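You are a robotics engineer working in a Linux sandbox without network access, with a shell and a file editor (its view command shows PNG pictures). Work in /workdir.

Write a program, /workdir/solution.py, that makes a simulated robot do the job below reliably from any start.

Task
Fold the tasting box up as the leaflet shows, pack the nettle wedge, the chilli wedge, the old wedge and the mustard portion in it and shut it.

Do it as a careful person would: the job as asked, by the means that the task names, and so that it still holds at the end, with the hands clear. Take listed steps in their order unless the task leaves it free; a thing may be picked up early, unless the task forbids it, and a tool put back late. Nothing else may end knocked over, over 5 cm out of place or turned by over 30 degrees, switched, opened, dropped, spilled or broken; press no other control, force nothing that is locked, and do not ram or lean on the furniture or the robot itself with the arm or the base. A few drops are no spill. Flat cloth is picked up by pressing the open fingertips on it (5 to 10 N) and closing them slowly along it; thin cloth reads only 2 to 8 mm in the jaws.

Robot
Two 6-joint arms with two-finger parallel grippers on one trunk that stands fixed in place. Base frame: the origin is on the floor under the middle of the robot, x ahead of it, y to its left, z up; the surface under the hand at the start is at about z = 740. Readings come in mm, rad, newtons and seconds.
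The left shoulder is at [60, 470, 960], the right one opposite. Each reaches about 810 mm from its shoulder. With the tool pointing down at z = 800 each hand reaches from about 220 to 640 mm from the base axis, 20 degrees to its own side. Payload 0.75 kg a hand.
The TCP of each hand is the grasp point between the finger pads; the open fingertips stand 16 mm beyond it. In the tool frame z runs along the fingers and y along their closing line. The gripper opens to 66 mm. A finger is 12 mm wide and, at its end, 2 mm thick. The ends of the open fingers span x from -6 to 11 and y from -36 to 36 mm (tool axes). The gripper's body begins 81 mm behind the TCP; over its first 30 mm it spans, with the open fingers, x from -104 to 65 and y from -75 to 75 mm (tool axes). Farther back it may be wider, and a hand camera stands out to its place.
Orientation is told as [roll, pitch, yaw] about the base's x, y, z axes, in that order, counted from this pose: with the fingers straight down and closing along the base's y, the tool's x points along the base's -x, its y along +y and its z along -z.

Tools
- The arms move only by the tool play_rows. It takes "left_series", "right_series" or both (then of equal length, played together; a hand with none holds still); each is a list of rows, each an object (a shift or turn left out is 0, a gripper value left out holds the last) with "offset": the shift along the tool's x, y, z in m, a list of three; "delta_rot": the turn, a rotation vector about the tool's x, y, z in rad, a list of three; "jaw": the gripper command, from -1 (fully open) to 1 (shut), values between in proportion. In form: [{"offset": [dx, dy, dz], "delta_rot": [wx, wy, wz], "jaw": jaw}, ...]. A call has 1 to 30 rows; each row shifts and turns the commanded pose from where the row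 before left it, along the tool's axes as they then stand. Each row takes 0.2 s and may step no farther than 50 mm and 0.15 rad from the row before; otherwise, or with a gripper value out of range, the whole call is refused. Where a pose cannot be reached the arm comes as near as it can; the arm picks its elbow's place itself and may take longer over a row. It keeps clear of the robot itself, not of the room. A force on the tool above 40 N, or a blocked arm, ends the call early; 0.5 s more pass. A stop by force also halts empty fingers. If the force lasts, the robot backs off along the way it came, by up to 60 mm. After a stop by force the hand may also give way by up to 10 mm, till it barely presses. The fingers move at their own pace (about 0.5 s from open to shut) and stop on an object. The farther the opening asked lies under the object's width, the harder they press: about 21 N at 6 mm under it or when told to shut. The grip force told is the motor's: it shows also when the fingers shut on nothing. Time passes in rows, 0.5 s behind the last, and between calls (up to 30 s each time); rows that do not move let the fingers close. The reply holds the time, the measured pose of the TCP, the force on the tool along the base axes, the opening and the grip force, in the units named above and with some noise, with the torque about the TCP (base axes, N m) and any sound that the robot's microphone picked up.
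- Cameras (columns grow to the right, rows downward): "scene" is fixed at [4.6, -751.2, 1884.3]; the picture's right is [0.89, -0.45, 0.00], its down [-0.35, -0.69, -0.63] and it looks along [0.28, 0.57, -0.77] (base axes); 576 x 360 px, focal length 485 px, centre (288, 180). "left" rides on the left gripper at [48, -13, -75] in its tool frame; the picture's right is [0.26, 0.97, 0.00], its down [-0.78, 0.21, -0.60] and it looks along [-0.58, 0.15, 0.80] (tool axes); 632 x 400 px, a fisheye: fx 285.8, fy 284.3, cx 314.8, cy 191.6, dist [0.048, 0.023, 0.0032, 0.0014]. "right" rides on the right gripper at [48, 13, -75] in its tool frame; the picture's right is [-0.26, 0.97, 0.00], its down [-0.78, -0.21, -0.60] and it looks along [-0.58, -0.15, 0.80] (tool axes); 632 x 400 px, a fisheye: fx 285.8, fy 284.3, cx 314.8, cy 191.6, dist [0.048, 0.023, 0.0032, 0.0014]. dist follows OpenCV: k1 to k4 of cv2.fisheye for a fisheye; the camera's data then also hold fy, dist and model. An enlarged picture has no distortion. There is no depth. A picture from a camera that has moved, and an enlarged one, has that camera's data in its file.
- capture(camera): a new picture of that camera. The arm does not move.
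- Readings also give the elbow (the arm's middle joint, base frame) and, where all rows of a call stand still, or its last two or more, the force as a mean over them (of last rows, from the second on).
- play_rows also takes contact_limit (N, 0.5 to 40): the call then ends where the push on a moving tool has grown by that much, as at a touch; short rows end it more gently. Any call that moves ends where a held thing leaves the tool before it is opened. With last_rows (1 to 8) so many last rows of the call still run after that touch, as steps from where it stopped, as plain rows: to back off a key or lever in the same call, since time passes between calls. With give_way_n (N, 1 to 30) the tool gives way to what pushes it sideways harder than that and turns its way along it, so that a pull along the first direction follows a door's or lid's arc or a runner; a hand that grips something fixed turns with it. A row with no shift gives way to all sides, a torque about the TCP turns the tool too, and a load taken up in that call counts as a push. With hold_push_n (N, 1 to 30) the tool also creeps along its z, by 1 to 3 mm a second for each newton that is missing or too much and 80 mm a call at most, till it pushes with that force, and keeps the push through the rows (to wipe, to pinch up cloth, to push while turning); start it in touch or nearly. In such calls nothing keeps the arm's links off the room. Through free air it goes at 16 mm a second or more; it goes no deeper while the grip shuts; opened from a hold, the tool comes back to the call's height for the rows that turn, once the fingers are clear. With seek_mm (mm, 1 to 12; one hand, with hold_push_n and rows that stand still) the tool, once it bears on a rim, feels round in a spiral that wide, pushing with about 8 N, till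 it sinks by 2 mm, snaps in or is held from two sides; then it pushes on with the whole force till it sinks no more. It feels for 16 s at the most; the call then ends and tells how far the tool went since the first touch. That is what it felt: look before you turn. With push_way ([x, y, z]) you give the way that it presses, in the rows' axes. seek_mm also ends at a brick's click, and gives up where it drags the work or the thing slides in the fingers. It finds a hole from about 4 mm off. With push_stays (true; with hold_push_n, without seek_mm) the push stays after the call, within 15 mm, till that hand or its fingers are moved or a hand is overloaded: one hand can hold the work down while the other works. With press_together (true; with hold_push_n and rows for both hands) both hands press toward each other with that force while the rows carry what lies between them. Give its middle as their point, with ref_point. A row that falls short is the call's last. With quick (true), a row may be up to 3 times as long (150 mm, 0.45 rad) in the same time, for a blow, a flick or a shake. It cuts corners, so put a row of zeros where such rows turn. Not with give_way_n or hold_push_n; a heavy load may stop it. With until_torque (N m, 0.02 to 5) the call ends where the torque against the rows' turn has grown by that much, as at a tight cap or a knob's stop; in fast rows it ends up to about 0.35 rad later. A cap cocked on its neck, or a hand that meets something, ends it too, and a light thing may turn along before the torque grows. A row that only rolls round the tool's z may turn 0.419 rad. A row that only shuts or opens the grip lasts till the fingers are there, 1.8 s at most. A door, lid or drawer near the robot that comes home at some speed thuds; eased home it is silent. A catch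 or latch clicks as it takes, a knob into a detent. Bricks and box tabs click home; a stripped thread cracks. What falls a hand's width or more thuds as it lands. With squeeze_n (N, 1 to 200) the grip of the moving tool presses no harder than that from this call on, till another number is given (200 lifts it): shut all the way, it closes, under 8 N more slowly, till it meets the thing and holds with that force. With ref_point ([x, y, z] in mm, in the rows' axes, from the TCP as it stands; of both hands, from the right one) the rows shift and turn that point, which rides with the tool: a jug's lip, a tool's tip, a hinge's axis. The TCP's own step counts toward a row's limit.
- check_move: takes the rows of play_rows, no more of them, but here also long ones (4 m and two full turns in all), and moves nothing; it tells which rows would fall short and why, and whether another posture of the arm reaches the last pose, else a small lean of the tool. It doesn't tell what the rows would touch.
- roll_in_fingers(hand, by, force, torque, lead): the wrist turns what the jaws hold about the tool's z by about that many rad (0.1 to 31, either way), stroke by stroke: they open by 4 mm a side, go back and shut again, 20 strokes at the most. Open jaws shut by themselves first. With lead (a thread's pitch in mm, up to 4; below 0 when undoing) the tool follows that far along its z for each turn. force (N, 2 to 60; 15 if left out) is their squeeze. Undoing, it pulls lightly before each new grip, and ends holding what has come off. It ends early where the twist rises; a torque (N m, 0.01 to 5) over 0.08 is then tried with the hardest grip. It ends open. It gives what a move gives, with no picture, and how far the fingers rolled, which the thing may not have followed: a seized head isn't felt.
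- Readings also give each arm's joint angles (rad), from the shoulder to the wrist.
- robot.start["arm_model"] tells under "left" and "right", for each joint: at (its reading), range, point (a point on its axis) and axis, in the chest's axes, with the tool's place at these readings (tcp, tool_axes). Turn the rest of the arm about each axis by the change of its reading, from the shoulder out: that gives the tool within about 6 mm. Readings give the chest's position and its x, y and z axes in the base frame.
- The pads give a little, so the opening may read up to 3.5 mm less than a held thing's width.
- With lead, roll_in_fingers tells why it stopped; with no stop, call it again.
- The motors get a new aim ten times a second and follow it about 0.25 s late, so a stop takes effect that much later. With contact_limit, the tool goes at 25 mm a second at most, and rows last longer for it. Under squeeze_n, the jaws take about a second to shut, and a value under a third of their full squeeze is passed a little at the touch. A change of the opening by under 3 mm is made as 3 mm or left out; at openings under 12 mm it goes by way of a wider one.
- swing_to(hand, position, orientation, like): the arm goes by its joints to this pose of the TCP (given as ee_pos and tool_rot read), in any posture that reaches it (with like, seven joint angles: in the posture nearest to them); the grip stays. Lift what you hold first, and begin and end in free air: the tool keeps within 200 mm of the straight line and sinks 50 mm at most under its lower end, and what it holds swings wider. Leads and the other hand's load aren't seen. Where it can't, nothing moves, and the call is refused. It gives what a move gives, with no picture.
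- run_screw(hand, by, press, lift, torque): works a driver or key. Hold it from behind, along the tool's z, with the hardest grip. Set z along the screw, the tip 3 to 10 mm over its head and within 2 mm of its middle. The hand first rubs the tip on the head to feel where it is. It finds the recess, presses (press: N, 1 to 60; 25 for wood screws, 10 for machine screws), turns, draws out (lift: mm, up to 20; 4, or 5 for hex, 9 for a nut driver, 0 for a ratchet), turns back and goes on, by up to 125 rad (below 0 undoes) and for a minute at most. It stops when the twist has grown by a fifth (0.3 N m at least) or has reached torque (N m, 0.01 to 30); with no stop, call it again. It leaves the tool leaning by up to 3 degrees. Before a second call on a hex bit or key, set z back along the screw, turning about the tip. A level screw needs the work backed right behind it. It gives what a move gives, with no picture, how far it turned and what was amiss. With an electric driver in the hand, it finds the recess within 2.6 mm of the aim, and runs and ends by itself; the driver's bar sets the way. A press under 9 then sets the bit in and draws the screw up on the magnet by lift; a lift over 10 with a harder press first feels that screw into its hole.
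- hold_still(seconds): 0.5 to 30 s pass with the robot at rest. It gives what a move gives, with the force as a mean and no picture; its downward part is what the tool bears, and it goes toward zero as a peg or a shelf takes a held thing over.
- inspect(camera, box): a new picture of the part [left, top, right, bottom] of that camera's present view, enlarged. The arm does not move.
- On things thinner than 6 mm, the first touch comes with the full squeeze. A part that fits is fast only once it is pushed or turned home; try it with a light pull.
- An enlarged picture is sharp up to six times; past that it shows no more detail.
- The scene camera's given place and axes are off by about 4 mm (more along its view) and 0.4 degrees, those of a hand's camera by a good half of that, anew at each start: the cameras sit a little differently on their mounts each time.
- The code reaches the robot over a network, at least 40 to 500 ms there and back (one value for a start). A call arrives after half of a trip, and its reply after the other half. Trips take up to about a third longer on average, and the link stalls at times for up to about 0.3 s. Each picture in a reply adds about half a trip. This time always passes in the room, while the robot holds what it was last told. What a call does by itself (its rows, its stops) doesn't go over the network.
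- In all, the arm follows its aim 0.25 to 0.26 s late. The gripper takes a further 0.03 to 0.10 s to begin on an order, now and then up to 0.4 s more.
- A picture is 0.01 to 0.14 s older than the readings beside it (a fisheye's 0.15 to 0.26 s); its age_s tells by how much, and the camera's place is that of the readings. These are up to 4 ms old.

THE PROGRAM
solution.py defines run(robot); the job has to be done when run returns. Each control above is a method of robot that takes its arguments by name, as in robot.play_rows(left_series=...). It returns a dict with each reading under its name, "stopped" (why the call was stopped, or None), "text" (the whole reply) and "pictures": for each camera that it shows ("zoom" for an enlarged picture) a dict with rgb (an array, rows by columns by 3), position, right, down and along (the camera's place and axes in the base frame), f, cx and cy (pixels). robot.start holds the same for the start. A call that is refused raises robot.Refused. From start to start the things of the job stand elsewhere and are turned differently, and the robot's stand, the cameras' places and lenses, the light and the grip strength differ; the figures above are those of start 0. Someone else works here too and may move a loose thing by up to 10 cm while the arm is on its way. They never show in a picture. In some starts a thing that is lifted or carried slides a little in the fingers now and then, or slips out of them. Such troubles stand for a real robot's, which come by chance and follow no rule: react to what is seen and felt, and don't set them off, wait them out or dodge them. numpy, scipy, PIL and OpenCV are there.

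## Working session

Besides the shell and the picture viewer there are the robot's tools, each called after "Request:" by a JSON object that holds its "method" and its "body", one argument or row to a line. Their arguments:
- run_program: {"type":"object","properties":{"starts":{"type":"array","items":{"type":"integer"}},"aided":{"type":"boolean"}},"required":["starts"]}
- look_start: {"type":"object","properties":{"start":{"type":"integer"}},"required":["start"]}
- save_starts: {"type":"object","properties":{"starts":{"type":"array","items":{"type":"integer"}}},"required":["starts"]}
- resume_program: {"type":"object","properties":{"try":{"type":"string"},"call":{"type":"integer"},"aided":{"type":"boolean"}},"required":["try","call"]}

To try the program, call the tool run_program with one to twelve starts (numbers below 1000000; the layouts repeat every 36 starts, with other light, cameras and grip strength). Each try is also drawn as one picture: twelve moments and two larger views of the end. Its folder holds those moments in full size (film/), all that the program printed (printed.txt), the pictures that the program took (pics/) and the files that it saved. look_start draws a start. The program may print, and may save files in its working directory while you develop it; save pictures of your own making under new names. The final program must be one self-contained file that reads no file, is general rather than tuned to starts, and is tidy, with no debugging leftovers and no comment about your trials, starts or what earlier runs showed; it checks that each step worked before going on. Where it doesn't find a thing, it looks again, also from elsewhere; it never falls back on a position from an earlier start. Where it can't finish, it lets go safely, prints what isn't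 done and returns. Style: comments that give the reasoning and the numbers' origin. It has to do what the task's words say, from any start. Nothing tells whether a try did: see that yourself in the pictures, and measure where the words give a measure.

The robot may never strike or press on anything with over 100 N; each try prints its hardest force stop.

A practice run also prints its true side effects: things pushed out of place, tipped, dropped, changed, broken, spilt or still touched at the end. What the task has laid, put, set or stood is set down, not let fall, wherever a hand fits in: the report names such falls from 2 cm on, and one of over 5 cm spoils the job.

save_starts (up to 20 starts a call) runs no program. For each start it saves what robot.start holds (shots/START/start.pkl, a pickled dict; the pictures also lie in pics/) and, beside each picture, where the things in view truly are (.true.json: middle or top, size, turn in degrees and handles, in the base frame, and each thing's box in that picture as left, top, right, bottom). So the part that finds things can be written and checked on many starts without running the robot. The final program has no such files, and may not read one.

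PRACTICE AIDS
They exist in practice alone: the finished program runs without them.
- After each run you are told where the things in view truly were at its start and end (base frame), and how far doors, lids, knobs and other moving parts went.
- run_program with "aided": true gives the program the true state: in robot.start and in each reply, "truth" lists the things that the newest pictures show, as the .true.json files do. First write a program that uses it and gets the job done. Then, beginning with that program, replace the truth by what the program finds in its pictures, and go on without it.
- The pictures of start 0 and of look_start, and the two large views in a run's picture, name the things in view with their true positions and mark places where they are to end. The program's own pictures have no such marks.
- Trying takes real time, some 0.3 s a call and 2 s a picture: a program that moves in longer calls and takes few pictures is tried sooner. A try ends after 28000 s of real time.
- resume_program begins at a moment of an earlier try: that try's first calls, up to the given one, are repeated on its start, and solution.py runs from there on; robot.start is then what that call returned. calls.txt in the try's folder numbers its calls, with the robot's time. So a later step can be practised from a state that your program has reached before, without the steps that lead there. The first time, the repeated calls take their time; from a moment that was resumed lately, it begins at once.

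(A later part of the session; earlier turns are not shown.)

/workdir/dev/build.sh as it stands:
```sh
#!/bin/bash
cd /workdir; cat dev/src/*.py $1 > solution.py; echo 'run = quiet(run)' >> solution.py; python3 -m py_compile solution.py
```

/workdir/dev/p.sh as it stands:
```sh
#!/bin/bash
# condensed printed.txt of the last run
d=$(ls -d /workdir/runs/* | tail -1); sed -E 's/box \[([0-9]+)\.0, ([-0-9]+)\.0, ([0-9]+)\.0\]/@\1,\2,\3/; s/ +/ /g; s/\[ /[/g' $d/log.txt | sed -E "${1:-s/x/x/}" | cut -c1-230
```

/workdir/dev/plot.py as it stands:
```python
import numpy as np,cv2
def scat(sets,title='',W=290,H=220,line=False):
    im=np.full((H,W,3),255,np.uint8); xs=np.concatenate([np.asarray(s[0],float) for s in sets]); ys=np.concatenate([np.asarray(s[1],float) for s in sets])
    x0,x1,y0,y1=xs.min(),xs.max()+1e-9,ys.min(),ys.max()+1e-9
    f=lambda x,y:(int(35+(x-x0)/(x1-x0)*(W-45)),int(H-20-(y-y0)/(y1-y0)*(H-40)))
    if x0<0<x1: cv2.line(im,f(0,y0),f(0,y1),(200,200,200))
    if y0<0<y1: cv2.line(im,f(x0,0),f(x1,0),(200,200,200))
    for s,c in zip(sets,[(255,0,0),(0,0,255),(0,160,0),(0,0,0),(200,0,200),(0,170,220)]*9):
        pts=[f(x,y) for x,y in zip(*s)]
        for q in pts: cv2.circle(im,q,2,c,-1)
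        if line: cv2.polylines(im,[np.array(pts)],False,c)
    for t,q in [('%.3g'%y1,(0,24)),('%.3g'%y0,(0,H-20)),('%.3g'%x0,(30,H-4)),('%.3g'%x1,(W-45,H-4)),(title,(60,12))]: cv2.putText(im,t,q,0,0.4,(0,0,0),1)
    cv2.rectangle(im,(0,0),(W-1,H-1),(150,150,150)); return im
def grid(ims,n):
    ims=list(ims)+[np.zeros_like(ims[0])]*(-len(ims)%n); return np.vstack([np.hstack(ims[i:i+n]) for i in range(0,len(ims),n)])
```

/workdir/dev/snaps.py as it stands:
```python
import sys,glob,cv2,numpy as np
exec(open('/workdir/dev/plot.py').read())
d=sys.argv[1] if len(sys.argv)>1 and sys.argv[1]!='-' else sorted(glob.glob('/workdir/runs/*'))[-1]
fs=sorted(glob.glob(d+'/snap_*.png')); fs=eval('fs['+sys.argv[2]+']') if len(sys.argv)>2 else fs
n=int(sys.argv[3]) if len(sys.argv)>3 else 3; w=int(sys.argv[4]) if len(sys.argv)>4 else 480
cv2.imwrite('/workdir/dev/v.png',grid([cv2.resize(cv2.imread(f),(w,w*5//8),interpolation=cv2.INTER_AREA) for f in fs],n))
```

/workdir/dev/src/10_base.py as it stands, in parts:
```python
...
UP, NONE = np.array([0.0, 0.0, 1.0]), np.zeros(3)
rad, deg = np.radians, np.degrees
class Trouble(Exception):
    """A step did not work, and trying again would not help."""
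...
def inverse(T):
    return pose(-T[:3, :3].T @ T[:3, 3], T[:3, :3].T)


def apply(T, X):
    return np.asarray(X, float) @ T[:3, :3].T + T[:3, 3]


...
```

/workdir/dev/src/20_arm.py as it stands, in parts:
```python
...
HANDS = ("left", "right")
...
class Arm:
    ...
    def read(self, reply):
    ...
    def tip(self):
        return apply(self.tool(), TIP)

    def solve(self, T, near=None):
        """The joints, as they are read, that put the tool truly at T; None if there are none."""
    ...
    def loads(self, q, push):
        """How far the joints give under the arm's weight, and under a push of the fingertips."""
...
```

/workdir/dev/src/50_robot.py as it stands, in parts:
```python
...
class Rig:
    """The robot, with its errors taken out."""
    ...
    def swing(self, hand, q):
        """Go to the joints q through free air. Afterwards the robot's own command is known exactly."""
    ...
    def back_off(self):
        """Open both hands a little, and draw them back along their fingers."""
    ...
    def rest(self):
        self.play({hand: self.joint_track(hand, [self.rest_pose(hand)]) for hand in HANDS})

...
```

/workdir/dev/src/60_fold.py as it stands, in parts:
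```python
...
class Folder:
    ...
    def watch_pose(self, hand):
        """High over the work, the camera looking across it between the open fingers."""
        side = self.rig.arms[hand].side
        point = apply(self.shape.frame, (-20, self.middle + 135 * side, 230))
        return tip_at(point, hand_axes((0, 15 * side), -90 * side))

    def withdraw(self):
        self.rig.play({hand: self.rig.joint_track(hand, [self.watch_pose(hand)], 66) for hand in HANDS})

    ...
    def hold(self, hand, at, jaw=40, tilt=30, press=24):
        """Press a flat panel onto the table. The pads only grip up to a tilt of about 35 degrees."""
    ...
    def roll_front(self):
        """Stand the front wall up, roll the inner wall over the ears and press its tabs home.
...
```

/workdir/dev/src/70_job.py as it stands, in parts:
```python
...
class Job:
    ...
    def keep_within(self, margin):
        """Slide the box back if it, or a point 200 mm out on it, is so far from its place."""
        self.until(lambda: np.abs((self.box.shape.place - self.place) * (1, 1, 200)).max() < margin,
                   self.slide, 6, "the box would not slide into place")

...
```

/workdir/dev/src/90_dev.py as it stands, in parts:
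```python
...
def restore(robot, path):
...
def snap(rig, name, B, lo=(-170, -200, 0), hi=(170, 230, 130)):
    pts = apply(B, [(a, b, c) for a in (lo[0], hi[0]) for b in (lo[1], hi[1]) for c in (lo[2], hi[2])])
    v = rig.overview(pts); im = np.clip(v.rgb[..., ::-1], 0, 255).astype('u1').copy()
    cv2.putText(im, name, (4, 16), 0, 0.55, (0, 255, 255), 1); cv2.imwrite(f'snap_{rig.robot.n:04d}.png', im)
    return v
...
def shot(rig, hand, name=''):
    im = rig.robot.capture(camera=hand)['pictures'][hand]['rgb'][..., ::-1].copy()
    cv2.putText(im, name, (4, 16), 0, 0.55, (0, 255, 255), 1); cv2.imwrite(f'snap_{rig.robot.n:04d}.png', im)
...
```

```bash
cd /workdir; sed -n '/CHECKPOINT front/,$p' runs/082_start69/log.txt | sed -E 's/ [nf](FE|S|W|BE)=[0-9()]+//g; s/the commanded pose.*//; s/play_rows \[\] stopped in//' | cut -c1-200 | head -70; for s in 57 69 37 38 39 40; do echo "== $s: $(grep CHECKPOINT runs/082_start$s/log.txt | awk '{printf "%s=%s ", $2, $4}')"; grep -E "^  (in [0-9]+|down|w30|w18|w10|pinch):" runs/082_start$s/log.txt | sed -E 's/ [nf](FE|S|W|BE)=[0-9()]+//g' | head -11 | cut -c1-100 | grep -vE "in 25"; done 2>/dev/null | head -80
```

```text
CHECKPOINT front call 463
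SEE 472 [384.9  30.2   0.3] n495 FW=90(90) box [386.0, 27.0, 742.0] 0 t0 nS
SEE 476 [385.2  29.9   0.3] n496 FW=89(90) box [386.0, 27.0, 742.0] 0 t0 nS
   look nettle wedge [612.5 436. ] [(0.63, 'net', [612.0, 436.0, 290.0])]
   look nettle wedge [612.  435.5] [(0.64, 'net', [613.0, 434.0, 290.0])]
   grip 32.9 g3.8 tip [607.9 444.  742.9] true [609.0, 442.0, 752.0] y-71.0 t0
   carried 32.9 tip [425.9  68.7 821.2] true [425.0, 65.0, 831.0] y44.0 t1
   put tip [423.7  63.8 842.1] true [424.0, 59.0, 755.0] y44.0 t0
SEE 508 [385.1  30.3   0.3] n489 FW=90(90) box [386.0, 27.0, 741.0] 0 t0 nS
   look nettle wedge [427.4  72.6] [(0.57, 'net', [430.0, 71.0, 47.0])]
SEE 516 [385.3  30.3   0.3] n476 FW=90(90) box [386.0, 27.0, 741.0] 0 t0 nS
   look chilli wedge [348.5 391.5] [(0.77, 'chi', [348.0, 392.0, 0.0])]
   look chilli wedge [348.5 392. ] [(0.81, 'chi', [349.0, 392.0, 0.0])]
   grip 31.5 g3.8 tip [338.9 390.7 746.3] true [340.0, 388.0, 752.0] y-1.0 t0
   carried 31.5 tip [351.8  66.1 820.4] true [352.0, 63.0, 826.0] y134.0 t0
   put tip [348.   65.9 838.8] true [349.0, 63.0, 755.0] y134.0 t0
SEE 542 [385.5  29.8   0.2] n482 FW=90(90) box [386.0, 27.0, 741.0] 0 t0 nS
   look chilli wedge [342.6  72.6] [(0.74, 'chi', [342.0, 72.0, 135.0]), (0.37, 'net', [432.0, 72.0, 45.0])]
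SEE 550 [385.6  29.8   0.4] n487 FW=89(90) box [386.0, 27.0, 741.0] 0 t0 nS
   look old wedge [ 645.5 -279.5] [(0.71, 'old', [646.0, -279.0, 107.0])]
   look old wedge [ 646. -279.] [(0.71, 'old', [646.0, -280.0, 108.0])]
   grip 35.2 g3.8 tip [ 649.6 -287.3  745.3] true [648.0, -295.0, 752.0] y108.0 t0
   call 570  row 12 (right hand): the held thing left the tool; 
   lost stopped in row 12 (right hand): the held thing left the tool; 
   put tip [ 500.9 -286.8  832.5] true [543.0, -293.0, 753.0] y111.0 t5
SEE 577 [385.   29.9   0.3] n497 FW=89(90) box [386.0, 27.0, 741.0] 0 t0 nS
   look old wedge [ 501.5 -286.3] [(0.68, 'old', [538.0, -280.0, 111.0]), (0.39, 'net', [500.0, -312.0, 148.0])]
   look old wedge [ 538.5 -279.8] [(0.69, 'old', [541.0, -279.0, 112.0])]
   grip 34.3 g4.3 tip [ 540.3 -287.6  749.1] true [540.0, -294.0, 753.0] y111.0 t5
   call 595  row 4 (right hand): the held thing left the tool; 
   lost stopped in row 4 (right hand): the held thing left the tool; 
   put tip [435.1 -55.4 838.9] true [438.0, -91.0, 778.0] y-79.0 t50
SEE 602 [385.2  30.    0.3] n492 FW=90(90) box [386.0, 27.0, 741.0] 0 t0 nS
   look old wedge [434.2 -56.7] [(0.38, 'old', [471.0, -89.0, 37.0])]
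   look old wedge [470.7 -89.2] [(0.49, 'old', [449.0, -101.0, 259.0])]
   look old wedge [ 449.2 -101.2] []
   put tip [450.2 -92.8 838.2] true [438.0, -91.0, 778.0] y-79.0 t50
SEE 623 [385.3  30.1   0.3] n480 FW=90(90) box [386.0, 27.0, 741.0] 0 t0 nS
   look old wedge [ 449.2 -101.2] [(0.51, 'old', [448.0, -92.0, 247.0])]
   look old wedge [447.7 -91.7] []
   put tip [451.5 -83.5 842.2] true [438.0, -91.0, 778.0] y-79.0 t50
SEE 641 [385.1  29.9   0.2] n495 FW=90(90) box [386.0, 27.0, 741.0] 0 t0 nS
   look old wedge [447.7 -91.7] [(0.52, 'old', [449.0, -92.0, 247.0])]
   look old wedge [448.7 -91.7] []
   put tip [453.5 -81.5 842.1] true [438.0, -91.0, 778.0] y-79.0 t50
SEE 656 [385.   29.9   0.3] n489 FW=90(90) box [386.0, 27.0, 741.0] 0 t0 nS
   look old wedge [448.7 -91.7] [(0.51, 'old', [448.0, -94.0, 248.0])]
   look old wedge [447.7 -94.2] [(0.53, 'old', [451.0, -87.0, 269.0])]
   put tip [451.6 -85.6 840.2] true [438.0, -91.0, 778.0] y-79.0 t50
SEE 670 [385.3  29.9   0.3] n472 FW=90(90) box [386.0, 27.0, 741.0] 0 t0 nS
   look old wedge [447.7 -94.2] [(0.5, 'old', [448.0, -93.0, 245.0])]
   look old wedge [447.7 -92.7] []
   put tip [450.8 -84.1 841.1] true [438.0, -91.0, 778.0] y-79.0 t50
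SEE 688 [384.9  30.1   0.3] n487 FW=90(90) box [386.0, 27.0, 741.0] 0 t0 nS
   look old wedge [447.7 -92.7] [(0.51, 'old', [448.0, -92.0, 245.0])]
   look old wedge [447.7 -91.7] []
   put tip [451.9 -83.1 840.2] true [438.0, -91.0, 778.0] y-79.0 t50
Not done: pack the portions, fold the wings and the flap in, shut the lid (the old wedge would not go into the box).
END None 704 box [386.0, 27.0, 741.0] 0 t0???? FW=90 WT=88 IW=91
== 57: prepare=134 sides=298 ears=347 edge0=387 front=445 pack=589 wings=825 back=843 raised=871 
  in 35: in(-44.1,23.0) out(2.1,22.5) g1 F[ 0.4  0.9 -3.2] FW=90 WT=98 IW=32
  in 42: in(-39.9,15.1) out(1.9,15.0) g2 F[-0.4  0.1 -2.9] FW=90 WT=98 IW=42
  in 46: in(-40.3,10.8) out(1.9,10.7) g4 F[ 0.5  0.8 -2.5] FW=90 WT=98 IW=42
  down: in(-39.9,7.4) out(2.3,7.2) g3 F[ 0.6  0.8 -2.5] FW=90 WT=98 IW=42
  w30: in(-28.2,5.8) out(0.7,5.5) g2 F[2.7 2.6 5.3] FW=89 WT=96 IW=61
  w18: in(-18.5,8.1) out(0.2,7.9) g6 F[2.1 1.6 2.2] FW=89 WT=78 IW=90
  w10: in(-8.3,8.6) out(0.5,8.6) g12 F[0.8 0.8 0.4] FW=90 WT=71 IW=109
  pinch: in(-7.7,8.4) out(0.5,8.4) g29 F[-0.3  0.  -1.4] FW=90 WT=79 IW=101
== 69: prepare=125 sides=268 ears=316 edge0=352 edge1=417 front=463 
  in 35: in(-45.1,24.1) out(0.9,23.7) g1 F[ 1.   1.4 -3.7] FW=89 WT=98 IW=33
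  in 42: in(-42.2,18.6) out(0.8,18.4) g1 F[-0.5  0.1 -6. ] FW=89 WT=97 IW=41
  in 46: in(-42.1,17.4) out(0.9,17.0) g1 F[ -2.   -1.7 -10.8] FW=89 WT=97 IW=41
  down: in(-42.4,16.5) out(0.8,16.0) g2 F[ -3.4  -3.5 -14.6] FW=89 WT=97 IW=42
  down: in(-42.2,15.7) out(0.8,15.0) g2 F[ -2.8  -2.8 -16.1] FW=89 WT=97 IW=42
  down: in(-41.7,13.3) out(1.3,12.6) g1 F[ -2.   -2.1 -16.3] FW=89 WT=97 IW=42
  down: in(-41.3,11.9) out(1.7,11.3) g1 F[ -1.9  -2.2 -19.1] FW=89 WT=97 IW=43
  w30: in(-29.9,16.6) out(-1.1,16.2) g3 F[ 0.6  0.6 -3.2] FW=89 WT=96 IW=57
  w18: in(-22.8,16.9) out(-2.1,16.5) g16 F[ 3.   2.  -1.6] FW=89 WT=90 IW=72
  w10: in(-15.2,17.7) out(-2.1,17.4) g23 F[ 2.5  1.5 -3. ] FW=89 WT=72 IW=101
== 37: prepare=167 sides=308 ears=360 edge0=397 front=459 pack=610 wings=802 back=820 raised=848 shut=878 
  in 35: in(-45.0,26.8) out(1.2,26.0) g0 F[-0.8 -0.4 -7.8] FW=89 WT=97 IW=31
  in 42: in(-41.8,17.5) out(1.7,17.1) g1 F[-0.8 -0.4 -5.4] FW=89 WT=96 IW=43
  in 46: in(-42.1,13.0) out(1.8,12.5) g1 F[-0.2 -0.3 -5.2] FW=89 WT=97 IW=43
  down: in(-41.7,8.9) out(2.2,8.4) g1 F[ 0.1 -0.3 -4.6] FW=89 WT=97 IW=43
  down: in(-40.2,6.1) out(3.7,5.8) g2 F[-0.2 -0.5 -5.3] FW=88 WT=97 IW=46
  w30: in(-29.6,6.0) out(0.0,5.9) g3 F[1.7 0.8 2.1] FW=89 WT=96 IW=60
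  w18: in(-18.9,8.5) out(0.1,8.3) g6 F[1.6 1.4 0. ] FW=89 WT=79 IW=90
  w10: in(-8.4,9.1) out(-0.2,9.0) g25 F[ 0.3  0.3 -1.8] FW=90 WT=70 IW=110
  pinch: in(-8.3,8.9) out(-0.1,8.9) g26 F[-0.5 -0.1 -3.3] FW=90 WT=71 IW=109
== 38: prepare=134 sides=253 ears=302 edge0=352 front=402 pack=609 wings=781 back=790 raised=818 shut=844 
  in 35: in(-43.8,24.7) out(2.3,24.6) g0 F[-0.2  0.8 -5.4] FW=90 WT=98 IW=31
  in 42: in(-40.5,17.6) out(2.1,17.6) g3 F[-0.5  0.8 -5. ] FW=90 WT=98 IW=40
  in 46: in(-40.3,13.8) out(2.1,14.0) g3 F[-0.5  0.5 -6.2] FW=90 WT=98 IW=42
  down: in(-40.2,9.4) out(2.0,9.5) g2 F[ 0.2  0.8 -4.8] FW=90 WT=98 IW=42
  down: in(-40.0,7.4) out(2.2,7.4) g2 F[ 1.3  2.  -4.7] FW=90 WT=98 IW=42
  w30: in(-26.4,7.9) out(2.5,8.1) g3 F[-0.6 -0.3 -0.1] FW=89 WT=96 IW=61
  w18: in(-16.8,9.6) out(2.3,9.5) g8 F[-0.5 -0.6 -1.7] FW=89 WT=80 IW=88
  w10: in(-7.9,9.6) out(2.8,9.6) g0 F[-1.3 -1.5 -2.7] FW=90 WT=80 IW=99
  pinch: in(-6.3,9.4) out(1.9,9.4) g33 F[-2.2 -2.  -4.2] FW=90 WT=81 IW=99
== 39: prepare=118 sides=267 ears=319 edge0=353 front=405 pack=576 wings=776 back=785 raised=813 shut=841 
  in 35: in(-44.0,23.4) out(1.9,23.3) g0 F[-0.3 -0.  -4.5] FW=90 WT=97 IW=33
  in 42: in(-41.4,15.6) out(1.2,15.4) g2 F[ 0.1  0.2 -3.1] FW=90 WT=98 IW=41
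  in 46: in(-41.9,13.7) out(1.3,13.4) g2 F[-0.9 -1.2 -6.7] FW=90 WT=97 IW=41
  down: in(-41.7,10.1) out(1.1,9.7) g2 F[-0.5 -1.  -6.3] FW=90 WT=97 IW=42
  down: in(-41.4,8.5) out(1.2,8.0) g1 F[ 0.4 -0.1 -6.9] FW=90 WT=97 IW=42
  down: in(-40.3,5.3) out(2.3,5.0) g1 F[ 1.1  0.4 -6.4] FW=90 WT=97 IW=44
  w30: in(-28.2,8.1) out(1.2,7.9) g2 F[-1.2 -1.4 -3.2] FW=89 WT=96 IW=61
  w18: in(-20.5,8.4) out(0.8,8.1) g14 F[ 0.6 -0.4 -2.1] FW=89 WT=85 IW=80
  w10: in(-8.0,8.5) out(1.6,8.4) g2 F[-2.4 -3.  -5.2] FW=90 WT=80 IW=100
  pinch: in(-7.4,8.2) out(1.0,8.2) g22 F[-2.9 -3.1 -6.2] FW=90 WT=80 IW=100
== 40: prepare=150 sides=270 ears=318 edge0=395 edge1=434 edge2=475 edge3=515 
  in 35: in(-44.3,25.3) out(1.8,24.8) g0 F[-0.7 -0.2 -6.3] FW=90 WT=98 IW=31
  in 42: in(-41.7,14.8) out(5.9,14.6) g21 F[-0.7  0.5 -2.6] FW=82 WT=72 IW=51
  in 46: in(-41.1,13.0) out(5.6,12.8) g14 F[-1.8 -0.9 -6.4] FW=82 WT=70 IW=56
  down: in(-39.4,7.4) out(4.4,7.1) g4 F[-0.4  0.2 -3.2] FW=83 WT=65 IW=66
  w30: in(-36.2,6.2) out(4.4,5.9) g22 F[3.8 3.  5.4] FW=83 WT=54 IW=80
  w18: in(-31.9,4.9) out(6.7,4.4) g22 F[4.9 1.9 6.8] FW=84 WT=44 IW=92
  w10: in(-29.5,4.9) out(8.5,4.5) g20 F[5.3 0.8 6.5] FW=84 WT=40 IW=96
  pinch: in(-24.6,3.2) out(10.5,3.3) g23 F[3.1 0.4 5.5] FW=86 WT=29 IW=110
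  in 35: in(-39.4,21.8) out(8.7,22.0) g10 F[-5.2 -4.1 -7.6] FW=59 WT=44 IW=76
```

View /workdir/runs/082_start69/film.png

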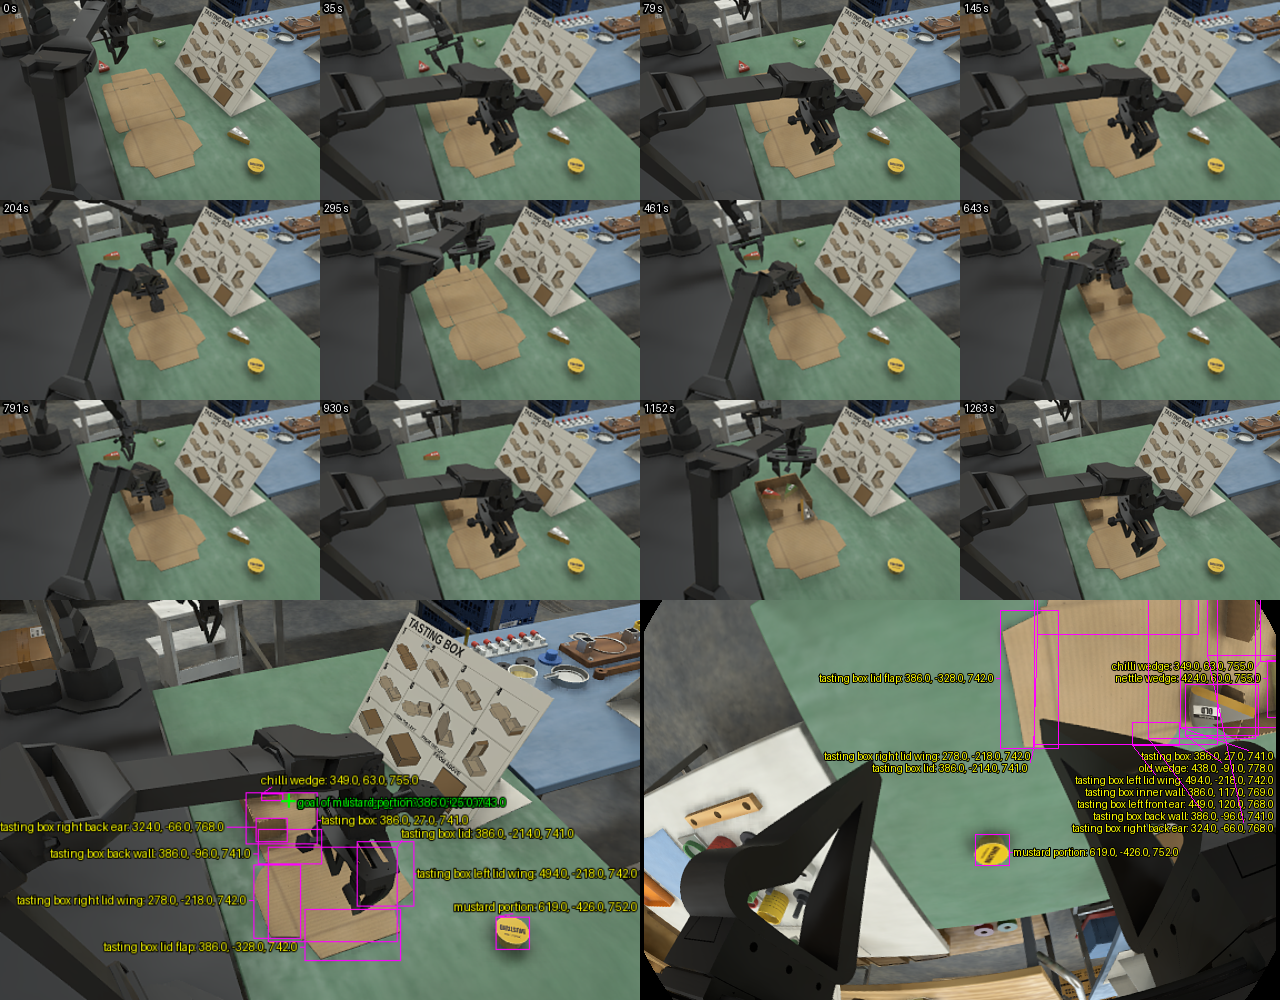

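```bash
cd /workdir; python3 - <<'EOF'
p='dev/src/70_job.py'; s=open(p).read()
s=s.replace("(self.box.shape.place - self.place) * (1, 1, 200)","(self.box.shape.place - self.place) * (1, 1, 200)")
open(p,'w').write(s)
EOF
tail -3 runs/082_start57/log.txt | cut -c1-600; grep -n "press\|held\|/1[01]\|end" runs/080_start21/log.txt | cut -c1-150 | tail -30
cat > dev/exp/e45.py <<'EOF'
def run(robot):
    job, ex = restore(robot, '/workdir/runs/082_start69/ck_edge0.pkl'); rig = job.rig; box = job.box
    _n = dev_note
    def note(f, hand, F, tag):
        _n(f, hand, F, tag); print('      wrist', rig.arms['left'].force, rig.arms['right'].force, 'R tip', apply(inverse(box.shape.frame), rig.arms['right'].tip()), 'dq', deg(rig.arms['left'].q - rig.arms['left'].aim))
        if tag in ('in 46', 'down'): snap(rig, tag, box.shape.frame, (-60, -80, 0), (60, 150, 170)); shot(rig, 'right', tag)
        if tag == 'w38': raise Trouble('enough')
    globals()['dev_note'] = note
    box.hold("right", (0, -35), jaw=50, tilt=22)
    box.roll_front()
EOF
dev/build.sh dev/exp/e45.py
```

```text
SEE 967 [401.8 -16.5   1.5] n347 fS=90(90) fBE=89(89) nS=92(90) nBE=89(89) FW=104(90) fW=95(93) nW=96(93) FL=19(22) BW=52(53) LID=58(56) box [396.0, -14.0, 741.0] 2 t0 n
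END None 968 box [396.0, -14.0, 741.0] 2 t0 nS=90? fS=90? nFE=90? fFE=90? nBE=89 fBE=89 FW=90 WT=94 IW=85 BW=53 LID=56 nW=93 fW=93 FL=22
EXC TypeError("can't multiply sequence by non-int of type 'numpy.bool'") [('run', 2096), ('run', 1934), ('shut', 1920), ('until', 1782), ('keep_within', 1793), ('until', 1783), ('attempt', 1769), ('slide', 1789), ('slide', 1471)]
7:71/104 L [79.6 81.4] [-0.2  0.4] R [21.8 98.3] [-0.8 -1.4] box [384.0, 13.0] 0 FL=108 LID=74 BW=86
8:74/110 L [77.2 72.2] [-1.4 -0.2] R [22.7 92.6] [ 1.4 -2.9] box [384.0, 10.0] 0 FL=110 LID=77 BW=86
9:78/110 L [79.7 67. ] [-0.6  0.2] R [25.5 85.1] [ 1.  -3.3] box [384.0, 10.0] 0 FL=109 LID=80 BW=86
10:83/106 L [83.8 64. ] [-3.5 -2.5] R [26.5 73.9] [ 2.  -3.6] box [384.0, 7.0] 0 FL=93 LID=85 BW=87
12:press 85 2 L [143.7 114.8] [2.3 1.3] R [27.9 69.9] [ 0.5 -3. ] box [384.0, 7.0] 0 FL=91 LID=87 BW=87
13:press 88 3 L [143.8 114.8] [2.1 1.1] R [29.  62.1] [-1.8 -2. ] box [384.0, 7.0] 0 FL=89 LID=90 BW=88
14:press 90 4 L [143.9 114.8] [1.8 0.9] R [28.9 56.4] [-1.8 -2.5] box [384.0, 7.0] 0 FL=87 LID=92 BW=88
15:press 90 8 L [144.  114.9] [1.5 0.6] R [27.4 52.5] [-2.5 -3.9] box [384.0, 7.0] 0 FL=86 LID=94 BW=88
16:press 90 14 L [144.1 114.9] [1.3 0.6] R [26.6 52. ] [ -1.5 -10.3] box [384.0, 6.0] 0 FL=85 LID=94 BW=88
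17:held L [144.9 115.5] [-0.8 -1.2] R [26.6 51.9] [ -1.6 -10.2] box [384.0, 6.0] 0 FL=85 LID=94 BW=88
20:end L [ 90.1 232.9] [ 1.5 -2.7] R [-195.4  229. ] [ 3.2 -2.2] box [384.0, 6.0] 0 FL=86 LID=94 BW=88
21:end L [ 89.4 235.5] [ 1.2 -4.6] R [-195.8  229.8] [ 3.8 -3.2] box [384.0, 6.0] 0 FL=86 LID=94 BW=88
22:end L [ 89.1 236.8] [ 0.7 -5.6] R [-196.4  230.8] [ 4.9 -4.6] box [384.0, 6.0] 0 FL=86 LID=94 BW=88
23:end L [ 88.9 237.8] [ 0.6 -6.3] R [-196.6  231.4] [ 5.2 -5.2] box [384.0, 6.0] 0 FL=86 LID=94 BW=88
```

Request:
{"method": "resume_program", "body": {
  "try": "082_start69",
  "call": 352,
  "aided": true
}}

```text
start 69: the program ran to its end; ended at 720 s after 33 calls; force stops 0; side effects: wj box is still touched; wj box front is still touched; wj box inner is still touched; picture: runs/083_start69/film.png
truly, at the start (base frame, mm): tasting box middle [382.0, 36.0, 741.0], turned 179.0 degrees; nettle wedge middle [610.0, 443.0, 752.0], turned -72.0 degrees; tasting box inside top [381.0, 34.0, 743.0], turned 179.0 degrees; chilli wedge middle [277.0, 322.0, 752.0], turned -84.0 degrees; old wedge middle [648.0, -295.0, 752.0], turned 108.0 degrees; mustard portion middle [619.0, -426.0, 752.0], turned 146.0 degrees; tasting box right front ear middle [267.0, 161.0, 741.0], turned to -0.0 degrees (shut 90.0, open 0.0); tasting box front wall middle [385.0, 159.0, 741.0], turned to -0.0 degrees (shut 90.0, open 0.0); tasting box wall top middle [385.0, 189.0, 741.0], turned to -0.0 degrees (shut 90.0, open 0.0); tasting box inner wall middle [386.0, 218.0, 741.0], turned to -0.0 degrees (shut 90.0, open 0.0); tasting box right back ear middle [261.0, -84.0, 741.0], turned to 0.0 degrees (shut 90.0, open 0.0); tasting box right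 side middle [263.0, 39.0, 741.0], turned to 0.0 degrees (shut 90.0, open 0.0); tasting box right lid wing middle [268.0, -206.0, 741.0], turned to 0.0 degrees (shut 90.0, open 0.0); tasting box back wall middle [378.0, -87.0, 741.0], turned to -0.0 degrees (shut 90.0, open 0.0); tasting box left front ear middle [503.0, 156.0, 741.0], turned to -0.0 degrees (shut 90.0, open 0.0); tasting box lid middle [376.0, -205.0, 741.0], turned to 0.0 degrees (shut 90.0, open 0.0)
truly, at the end (base frame, mm): tasting box middle [399.0, 55.0, 742.0], turned -180.0 degrees; nettle wedge middle [610.0, 443.0, 752.0], turned -72.0 degrees; tasting box inside top [399.0, 54.0, 743.0], turned -180.0 degrees; chilli wedge middle [340.0, 389.0, 752.0], turned -1.0 degrees; old wedge middle [648.0, -295.0, 752.0], turned 108.0 degrees; mustard portion middle [619.0, -426.0, 752.0], turned 146.0 degrees; tasting box inner wall middle [399.0, 130.0, 774.0], turned to 47.0 degrees (shut 90.0, open 0.0); tasting box front wall middle [399.0, 153.0, 768.0], turned to 88.4 degrees (shut 90.0, open 0.0); tasting box wall top middle [399.0, 150.0, 794.0], turned to 96.2 degrees (shut 90.0, open 0.0); tasting box left front ear middle [461.0, 149.0, 768.0], turned to 89.5 degrees (shut 90.0, open 0.0); tasting box right front ear middle [337.0, 149.0, 768.0], turned to 89.5 degrees (shut 90.0, open 0.0); tasting box left back ear middle [462.0, -35.0, 768.0], turned to 95.8 degrees (shut 90.0, open 0.0); tasting box right back ear middle [338.0, -37.0, 768.0], turned to 91.4 degrees (shut 90.0, open 0.0); tasting box back wall middle [400.0, -68.0, 741.0], turned to 0.0 degrees (shut 90.0, open 0.0); tasting box right side middle [308.0, 55.0, 768.0], turned to 90.2 degrees (shut 90.0, open 0.0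); tasting box left side middle [491.0, 56.0, 768.0], turned to 90.0 degrees (shut 90.0, open 0.0)
truly, parts that move: tasting box right front ear turns from 90 (shut) to 0 (open) degrees: -0 at the start, -47.3 to 151.7 on the way, 89.5 at the end; tasting box front wall turns from 90 (shut) to 0 (open) degrees: -0 at the start, -0 to 90.5 on the way, 88.4 at the end; tasting box wall top turns from 90 (shut) to 0 (open) degrees: -0 at the start, -0 to 97.5 on the way, 96.2 at the end; tasting box inner wall turns from 90 (shut) to 0 (open) degrees: -0 at the start, -1.6 to 47 on the way, 47 at the end; tasting box right back ear turns from 90 (shut) to 0 (open) degrees: 0 at the start, -47.3 to 155.8 on the way, 91.4 at the end; tasting box right side turns from 90 (shut) to 0 (open) degrees: 0 at the start, 0 to 151.6 on the way, 90.2 at the end; tasting box right lid wing turns from 90 (shut) to 0 (open) degrees: 0 at the start, 0 to 0 on the way, 0 at the end; tasting box back wall turns from 90 (shut) to 0 (open) degrees: -0 at the start, -0 to -0 on the way, 0 at the end
      wrist [  2.8  -4.2 -11.7] [ 6.2  6.3 18.6] R tip [ -1.2 -31.3   5.5] dq [-0.1 -0.  -0.1 -0.2 -0.7 -0. ]
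EXC Trouble('enough') [('run', 2101), ('roll_front', 1327), ('note', 2098)]
```

```bash
cd /workdir; dev/p.sh p | sed -E 's/ [nf](FE|S|W|BE)=[0-9()]+//g' | cut -c1-170; python3 dev/snaps.py - 0:4 2 640
```

```text
 !! call 358 {'r.fbase-far back ear': 9}
 !! call 358 {'r.fbase-far back ear': 9}
 up: in(-6.2,102.2) out(43.7,63.7) g0 F[-2.4 0.1 0.2] FW=85 WT=14 IW=7
 up: in(-6.2,102.2) out(43.7,63.7) g0 F[-2.4 0.1 0.2] FW=85 WT=14 IW=7
 wrist [-4.1 4.6 2. ] [2.6 3.8 26.3] R tip [-0. -30.2 5.3] dq [0.5 -0. 0.2 0.3 -0.2 -0.1]
 wrist [-4.1 4.6 2. ] [2.6 3.8 26.3] R tip [-0. -30.2 5.3] dq [0.5 -0. 0.2 0.3 -0.2 -0.1]
 !! call 363 {'r.fbase-far back ear': 8, 'l.cam-near tab': 6}
 !! call 363 {'r.fbase-far back ear': 8, 'l.cam-near tab': 6}
 over: in(-49.8,43.2) out(5.2,33.1) g0 F[-1. 0.5 -3.1] FW=90 WT=94 IW=12
 over: in(-49.8,43.2) out(5.2,33.1) g0 F[-1. 0.5 -3.1] FW=90 WT=94 IW=12
 wrist [-4.2 4.6 4.7] [2.8 3.3 26.2] R tip [-0. -30.2 5.3] dq [0.3 -0.5 0.2 0.2 -0.5 -0.1]
 wrist [-4.2 4.6 4.7] [2.8 3.3 26.2] R tip [-0. -30.2 5.3] dq [0.3 -0.5 0.2 0.2 -0.5 -0.1]
 !! call 364 {'r.fbase-far back ear': 10}
 !! call 364 {'r.fbase-far back ear': 10}
 in 25: in(-46.8,32.4) out(3.9,28.4) g0 F[-0.1 1. -4.7] FW=89 WT=98 IW=23
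 in 25: in(-46.8,32.4) out(3.9,28.4) g0 F[-0.1 1. -4.7] FW=89 WT=98 IW=23
 wrist [-3. 5. 6.] [3. 3.7 26.2] R tip [-0. -30.2 5.3] dq [0.3 -0.4 0.2 -0.1 -0.6 0.2]
 wrist [-3. 5. 6.] [3. 3.7 26.2] R tip [-0. -30.2 5.3] dq [0.3 -0.4 0.2 -0.1 -0.6 0.2]
 !! call 365 {'l.rail-r.cam': 5, 'r.cam-l.rail': 5, 'r.fbase-far back ear': 10}
 !! call 365 {'l.rail-r.cam': 5, 'r.cam-l.rail': 5, 'r.fbase-far back ear': 10}
 in 35: in(-45.0,24.2) out(1.0,23.7) g0 F[0.7 1. -4.1] FW=89 WT=98 IW=33
 in 35: in(-45.0,24.2) out(1.0,23.7) g0 F[0.7 1. -4.1] FW=89 WT=98 IW=33
 wrist [-3.1 4.3 6.3] [2.4 2.7 25.8] R tip [-0. -30.2 5.3] dq [0.1 -0.3 0.2 -0. -0.6 0.1]
 wrist [-3.1 4.3 6.3] [2.4 2.7 25.8] R tip [-0. -30.2 5.3] dq [0.1 -0.3 0.2 -0. -0.6 0.1]
 !! call 366 {'l.rail-r.cam': 4, 'r.cam-l.rail': 4, 'r.fbase-far back ear': 10}
 !! call 366 {'l.rail-r.cam': 4, 'r.cam-l.rail': 4, 'r.fbase-far back ear': 10}
 call 366 play_rows [] stopped in row 2 (left hand): the held thing left the tool; the commanded pose is now the measured one
 call 366 play_rows [] stopped in row 2 (left hand): the held thing left the tool; the commanded pose is now the measured one
 in 42: in(-42.1,17.1) out(0.0,16.8) g2 F[1.3 1.9 -3. ] FW=90 WT=97 IW=42
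 in 42: in(-42.1,17.1) out(0.0,16.8) g2 F[1.3 1.9 -3. ] FW=90 WT=97 IW=42
 wrist [4.1 -2.8 1.1] [7. 8.4 17.1] R tip [-0.8 -31.2 5.5] dq [0.1 -0.2 0. 0.3 -0.6 -0.1]
 wrist [4.1 -2.8 1.1] [7. 8.4 17.1] R tip [-0.8 -31.2 5.5] dq [0.1 -0.2 0. 0.3 -0.6 -0.1]
 !! call 370 {'l.rail-r.cam': 6, 'r.cam-l.rail': 6, 'r.fbase-far back ear': 10}
 !! call 370 {'l.rail-r.cam': 6, 'r.cam-l.rail': 6, 'r.fbase-far back ear': 10}
 in 46: in(-42.1,16.4) out(0.0,16.0) g2 F[-0.5 -0.2 -8.4] FW=90 WT=98 IW=42
 in 46: in(-42.1,16.4) out(0.0,16.0) g2 F[-0.5 -0.2 -8.4] FW=90 WT=98 IW=42
 wrist [1.8 -0.3 5. ] [7.2 9.1 17.8] R tip [-0.8 -31.2 5.4] dq [0. -0.6 -0.1 0.2 -0.2 0.1]
 wrist [1.8 -0.3 5. ] [7.2 9.1 17.8] R tip [-0.8 -31.2 5.4] dq [0. -0.6 -0.1 0.2 -0.2 0.1]
 !! call 373 {'l.rail-r.cam': 7, 'r.cam-l.rail': 7, 'r.fbase-far back ear': 10}
 !! call 373 {'l.rail-r.cam': 7, 'r.cam-l.rail': 7, 'r.fbase-far back ear': 10}
 down: in(-42.2,16.3) out(-0.1,15.8) g2 F[-2.5 -2.6 -13.5] FW=90 WT=97 IW=42
 down: in(-42.2,16.3) out(-0.1,15.8) g2 F[-2.5 -2.6 -13.5] FW=90 WT=97 IW=42
 wrist [-1.1 0.9 6.5] [7.6 8.4 18.3] R tip [-0.9 -31.2 5.5] dq [-0. -1.1 -0.3 0.1 0.3 0.1]
 wrist [-1.1 0.9 6.5] [7.6 8.4 18.3] R tip [-0.9 -31.2 5.5] dq [-0. -1.1 -0.3 0.1 0.3 0.1]
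 !! call 376 {'l.rail-r.cam': 7, 'r.cam-l.rail': 7}
 !! call 376 {'l.rail-r.cam': 7, 'r.cam-l.rail': 7}
 down: in(-42.3,14.8) out(-0.0,14.2) g2 F[-1.5 -1.5 -14.1] FW=90 WT=97 IW=42
 down: in(-42.3,14.8) out(-0.0,14.2) g2 F[-1.5 -1.5 -14.1] FW=90 WT=97 IW=42
 wrist [-0.3 0.1 5.6] [7. 8. 17.7] R tip [-0.9 -31.3 5.5] dq [-0. -1. -0.1 0.1 -0.1 0.1]
 wrist [-0.3 0.1 5.6] [7. 8. 17.7] R tip [-0.9 -31.3 5.5] dq [-0. -1. -0.1 0.1 -0.1 0.1]
 down: in(-42.3,13.2) out(-0.2,12.4) g2 F[-0.4 -0.4 -14.5] FW=90 WT=97 IW=43
 down: in(-42.3,13.2) out(-0.2,12.4) g2 F[-0.4 -0.4 -14.5] FW=90 WT=97 IW=43
 wrist [1.8 -1.8 4.6] [6.1 8.3 18.3] R tip [-0.9 -31.3 5.5] dq [0. -0.9 0.2 -0. -0.8 0.2]
 wrist [1.8 -1.8 4.6] [6.1 8.3 18.3] R tip [-0.9 -31.3 5.5] dq [0. -0.9 0.2 -0. -0.8 0.2]
 down: in(-41.8,9.3) out(0.1,8.6) g1 F[0.9 0.4 -13.9] FW=90 WT=97 IW=44
 down: in(-41.8,9.3) out(0.1,8.6) g1 F[0.9 0.4 -13.9] FW=90 WT=97 IW=44
 wrist [0.3 -2.1 2.4] [6.5 7.6 18.1] R tip [-0.9 -31.3 5.5] dq [0. -0.5 0.4 -0.3 -1. 0.2]
 wrist [0.3 -2.1 2.4] [6.5 7.6 18.1] R tip [-0.9 -31.3 5.5] dq [0. -0.5 0.4 -0.3 -1. 0.2]
 w38: in(-39.7,9.4) out(-0.1,8.9) g6 F[2.9 2.1 3. ] FW=88 WT=96 IW=47
 w38: in(-39.7,9.4) out(-0.1,8.9) g6 F[2.9 2.1 3. ] FW=88 WT=96 IW=47
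 wrist [2.8 -4.2 -11.7] [6.2 6.3 18.6] R tip [-1.2 -31.3 5.5] dq [-0.1 -0. -0.1 -0.2 -0.7 -0. ]
 wrist [2.8 -4.2 -11.7] [6.2 6.3 18.6] R tip [-1.2 -31.3 5.5] dq [-0.1 -0. -0.1 -0.2 -0.7 -0. ]
EXC Trouble('enough') [('run', 2101), ('roll_front', 1327), ('note', 2098)]
EXC Trouble('enough') [('run', 2101), ('roll_front', 1327), ('note', 2098)]
```

```bash
cd /workdir; cat dev/p.sh; cat > dev/exp/e46.py <<'EOF'
def run(robot):
    job, ex = restore(robot, '/workdir/runs/082_start69/ck_edge0.pkl'); rig = job.rig; box = job.box; rig.mute = True
    rec = []; _note = Rig.note
    def note(self, reply):
        r = _note(self, reply)
        rec.append(dict(n=self.robot.n, text=reply['text'], t=reply['time_s'], **{h: dict(q=a.q, cmd=a.command, aim=a.aim, bias=a.bias, F=reply[h + '_wrist_force'], M=reply[h + '_moment'], sag=a.loads(a.q, NONE)[0], pos=reply[h + '_ee_pos']) for h, a in self.arms.items()}))
        pickle.dump(rec, open('rec.pkl', 'wb')); return r
    Rig.note = note
    _n = dev_note
    def dn(f, hand, F, tag):
        if tag == 'w38': raise Trouble('enough')
    globals()['dev_note'] = dn
    box.hold("right", (0, -35), jaw=50, tilt=22)
    try: box.roll_front()
    except Trouble: pass
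    rig.back_off(); box.withdraw()
    for k in range(3):
        rig.note(robot.hold_still(seconds=0.5))
        for h in HANDS: rig.swing(h, rig.arms[h].aim)
        box.withdraw()
    rig.rest()
    for h in HANDS: rig.swing(h, rig.arms[h].solve(box.watch_pose(h)))
    rig.note(robot.hold_still(seconds=0.5)); box.withdraw()
EOF
dev/build.sh dev/exp/e46.py
```

```text
#!/bin/bash
# condensed printed.txt of the last run
d=$(ls -d /workdir/runs/* | tail -1); sed -E 's/box \[([0-9]+)\.0, ([-0-9]+)\.0, ([0-9]+)\.0\]/@\1,\2,\3/; s/ +/ /g; s/\[ /[/g' $d/log.txt | sed -E "${1:-s/x/x/}" | cut -c1-230
```

Request:
{"method": "resume_program", "body": {
  "try": "082_start69",
  "call": 352
}}

```text
start 69: the program ran to its end; ended at 745 s after 39 calls; force stops 0; side effects: none; picture: runs/084_start69/film.png
truly, at the start (base frame, mm): tasting box middle [382.0, 36.0, 741.0], turned 179.0 degrees; nettle wedge middle [610.0, 443.0, 752.0], turned -72.0 degrees; tasting box inside top [381.0, 34.0, 743.0], turned 179.0 degrees; chilli wedge middle [277.0, 322.0, 752.0], turned -84.0 degrees; old wedge middle [648.0, -295.0, 752.0], turned 108.0 degrees; mustard portion middle [619.0, -426.0, 752.0], turned 146.0 degrees; tasting box right front ear middle [267.0, 161.0, 741.0], turned to -0.0 degrees (shut 90.0, open 0.0); tasting box front wall middle [385.0, 159.0, 741.0], turned to -0.0 degrees (shut 90.0, open 0.0); tasting box wall top middle [385.0, 189.0, 741.0], turned to -0.0 degrees (shut 90.0, open 0.0); tasting box inner wall middle [386.0, 218.0, 741.0], turned to -0.0 degrees (shut 90.0, open 0.0); tasting box right back ear middle [261.0, -84.0, 741.0], turned to 0.0 degrees (shut 90.0, open 0.0); tasting box right side middle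 [263.0, 39.0, 741.0], turned to 0.0 degrees (shut 90.0, open 0.0); tasting box right lid wing middle [268.0, -206.0, 741.0], turned to 0.0 degrees (shut 90.0, open 0.0); tasting box back wall middle [378.0, -87.0, 741.0], turned to -0.0 degrees (shut 90.0, open 0.0); tasting box left front ear middle [503.0, 156.0, 741.0], turned to -0.0 degrees (shut 90.0, open 0.0); tasting box lid middle [376.0, -205.0, 741.0], turned to 0.0 degrees (shut 90.0, open 0.0)
truly, at the end (base frame, mm): tasting box middle [397.0, 56.0, 742.0], turned -180.0 degrees; nettle wedge middle [610.0, 443.0, 752.0], turned -72.0 degrees; tasting box inside top [397.0, 54.0, 743.0], turned -180.0 degrees; chilli wedge middle [340.0, 389.0, 752.0], turned -1.0 degrees; old wedge middle [648.0, -295.0, 752.0], turned 108.0 degrees; mustard portion middle [619.0, -426.0, 752.0], turned 146.0 degrees; tasting box inner wall middle [397.0, 167.0, 810.0], turned to 22.1 degrees (shut 90.0, open 0.0); tasting box wall top middle [397.0, 185.0, 786.0], turned to 55.7 degrees (shut 90.0, open 0.0); tasting box front wall middle [397.0, 169.0, 762.0], turned to 50.9 degrees (shut 90.0, open 0.0); tasting box right front ear middle [335.0, 150.0, 768.0], turned to 87.3 degrees (shut 90.0, open 0.0); tasting box right back ear middle [336.0, -37.0, 768.0], turned to 91.4 degrees (shut 90.0, open 0.0); tasting box left front ear middle [459.0, 151.0, 768.0], turned to 87.2 degrees (shut 90.0, open 0.0); tasting box left back ear middle [460.0, -34.0, 768.0], turned to 95.7 degrees (shut 90.0, open 0.0); tasting box back wall middle [398.0, -68.0, 742.0], turned to 0.0 degrees (shut 90.0, open 0.0); tasting box lid middle [399.0, -186.0, 742.0], turned to -0.0 degrees (shut 90.0, open 0.0); tasting box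 right side middle [306.0, 55.0, 768.0], turned to 90.1 degrees (shut 90.0, open 0.0)
truly, parts that move: tasting box right front ear turns from 90 (shut) to 0 (open) degrees: -0 at the start, -0 to 94 on the way, 87.3 at the end; tasting box front wall turns from 90 (shut) to 0 (open) degrees: -0 at the start, -0 to 90.5 on the way, 50.9 at the end; tasting box wall top turns from 90 (shut) to 0 (open) degrees: -0 at the start, -0 to 97.7 on the way, 55.7 at the end; tasting box inner wall turns from 90 (shut) to 0 (open) degrees: -0 at the start, -0 to 48.1 on the way, 22.1 at the end; tasting box right back ear turns from 90 (shut) to 0 (open) degrees: 0 at the start, 0 to 91.4 on the way, 91.4 at the end; tasting box right side turns from 90 (shut) to 0 (open) degrees: 0 at the start, 0 to 90.3 on the way, 90.1 at the end; tasting box right lid wing turns from 90 (shut) to 0 (open) degrees: 0 at the start, 0 to 0 on the way, 0 at the end; tasting box back wall turns from 90 (shut) to 0 (open) degrees: -0 at the start, -0 to -0 on the way, 0 at the end
```

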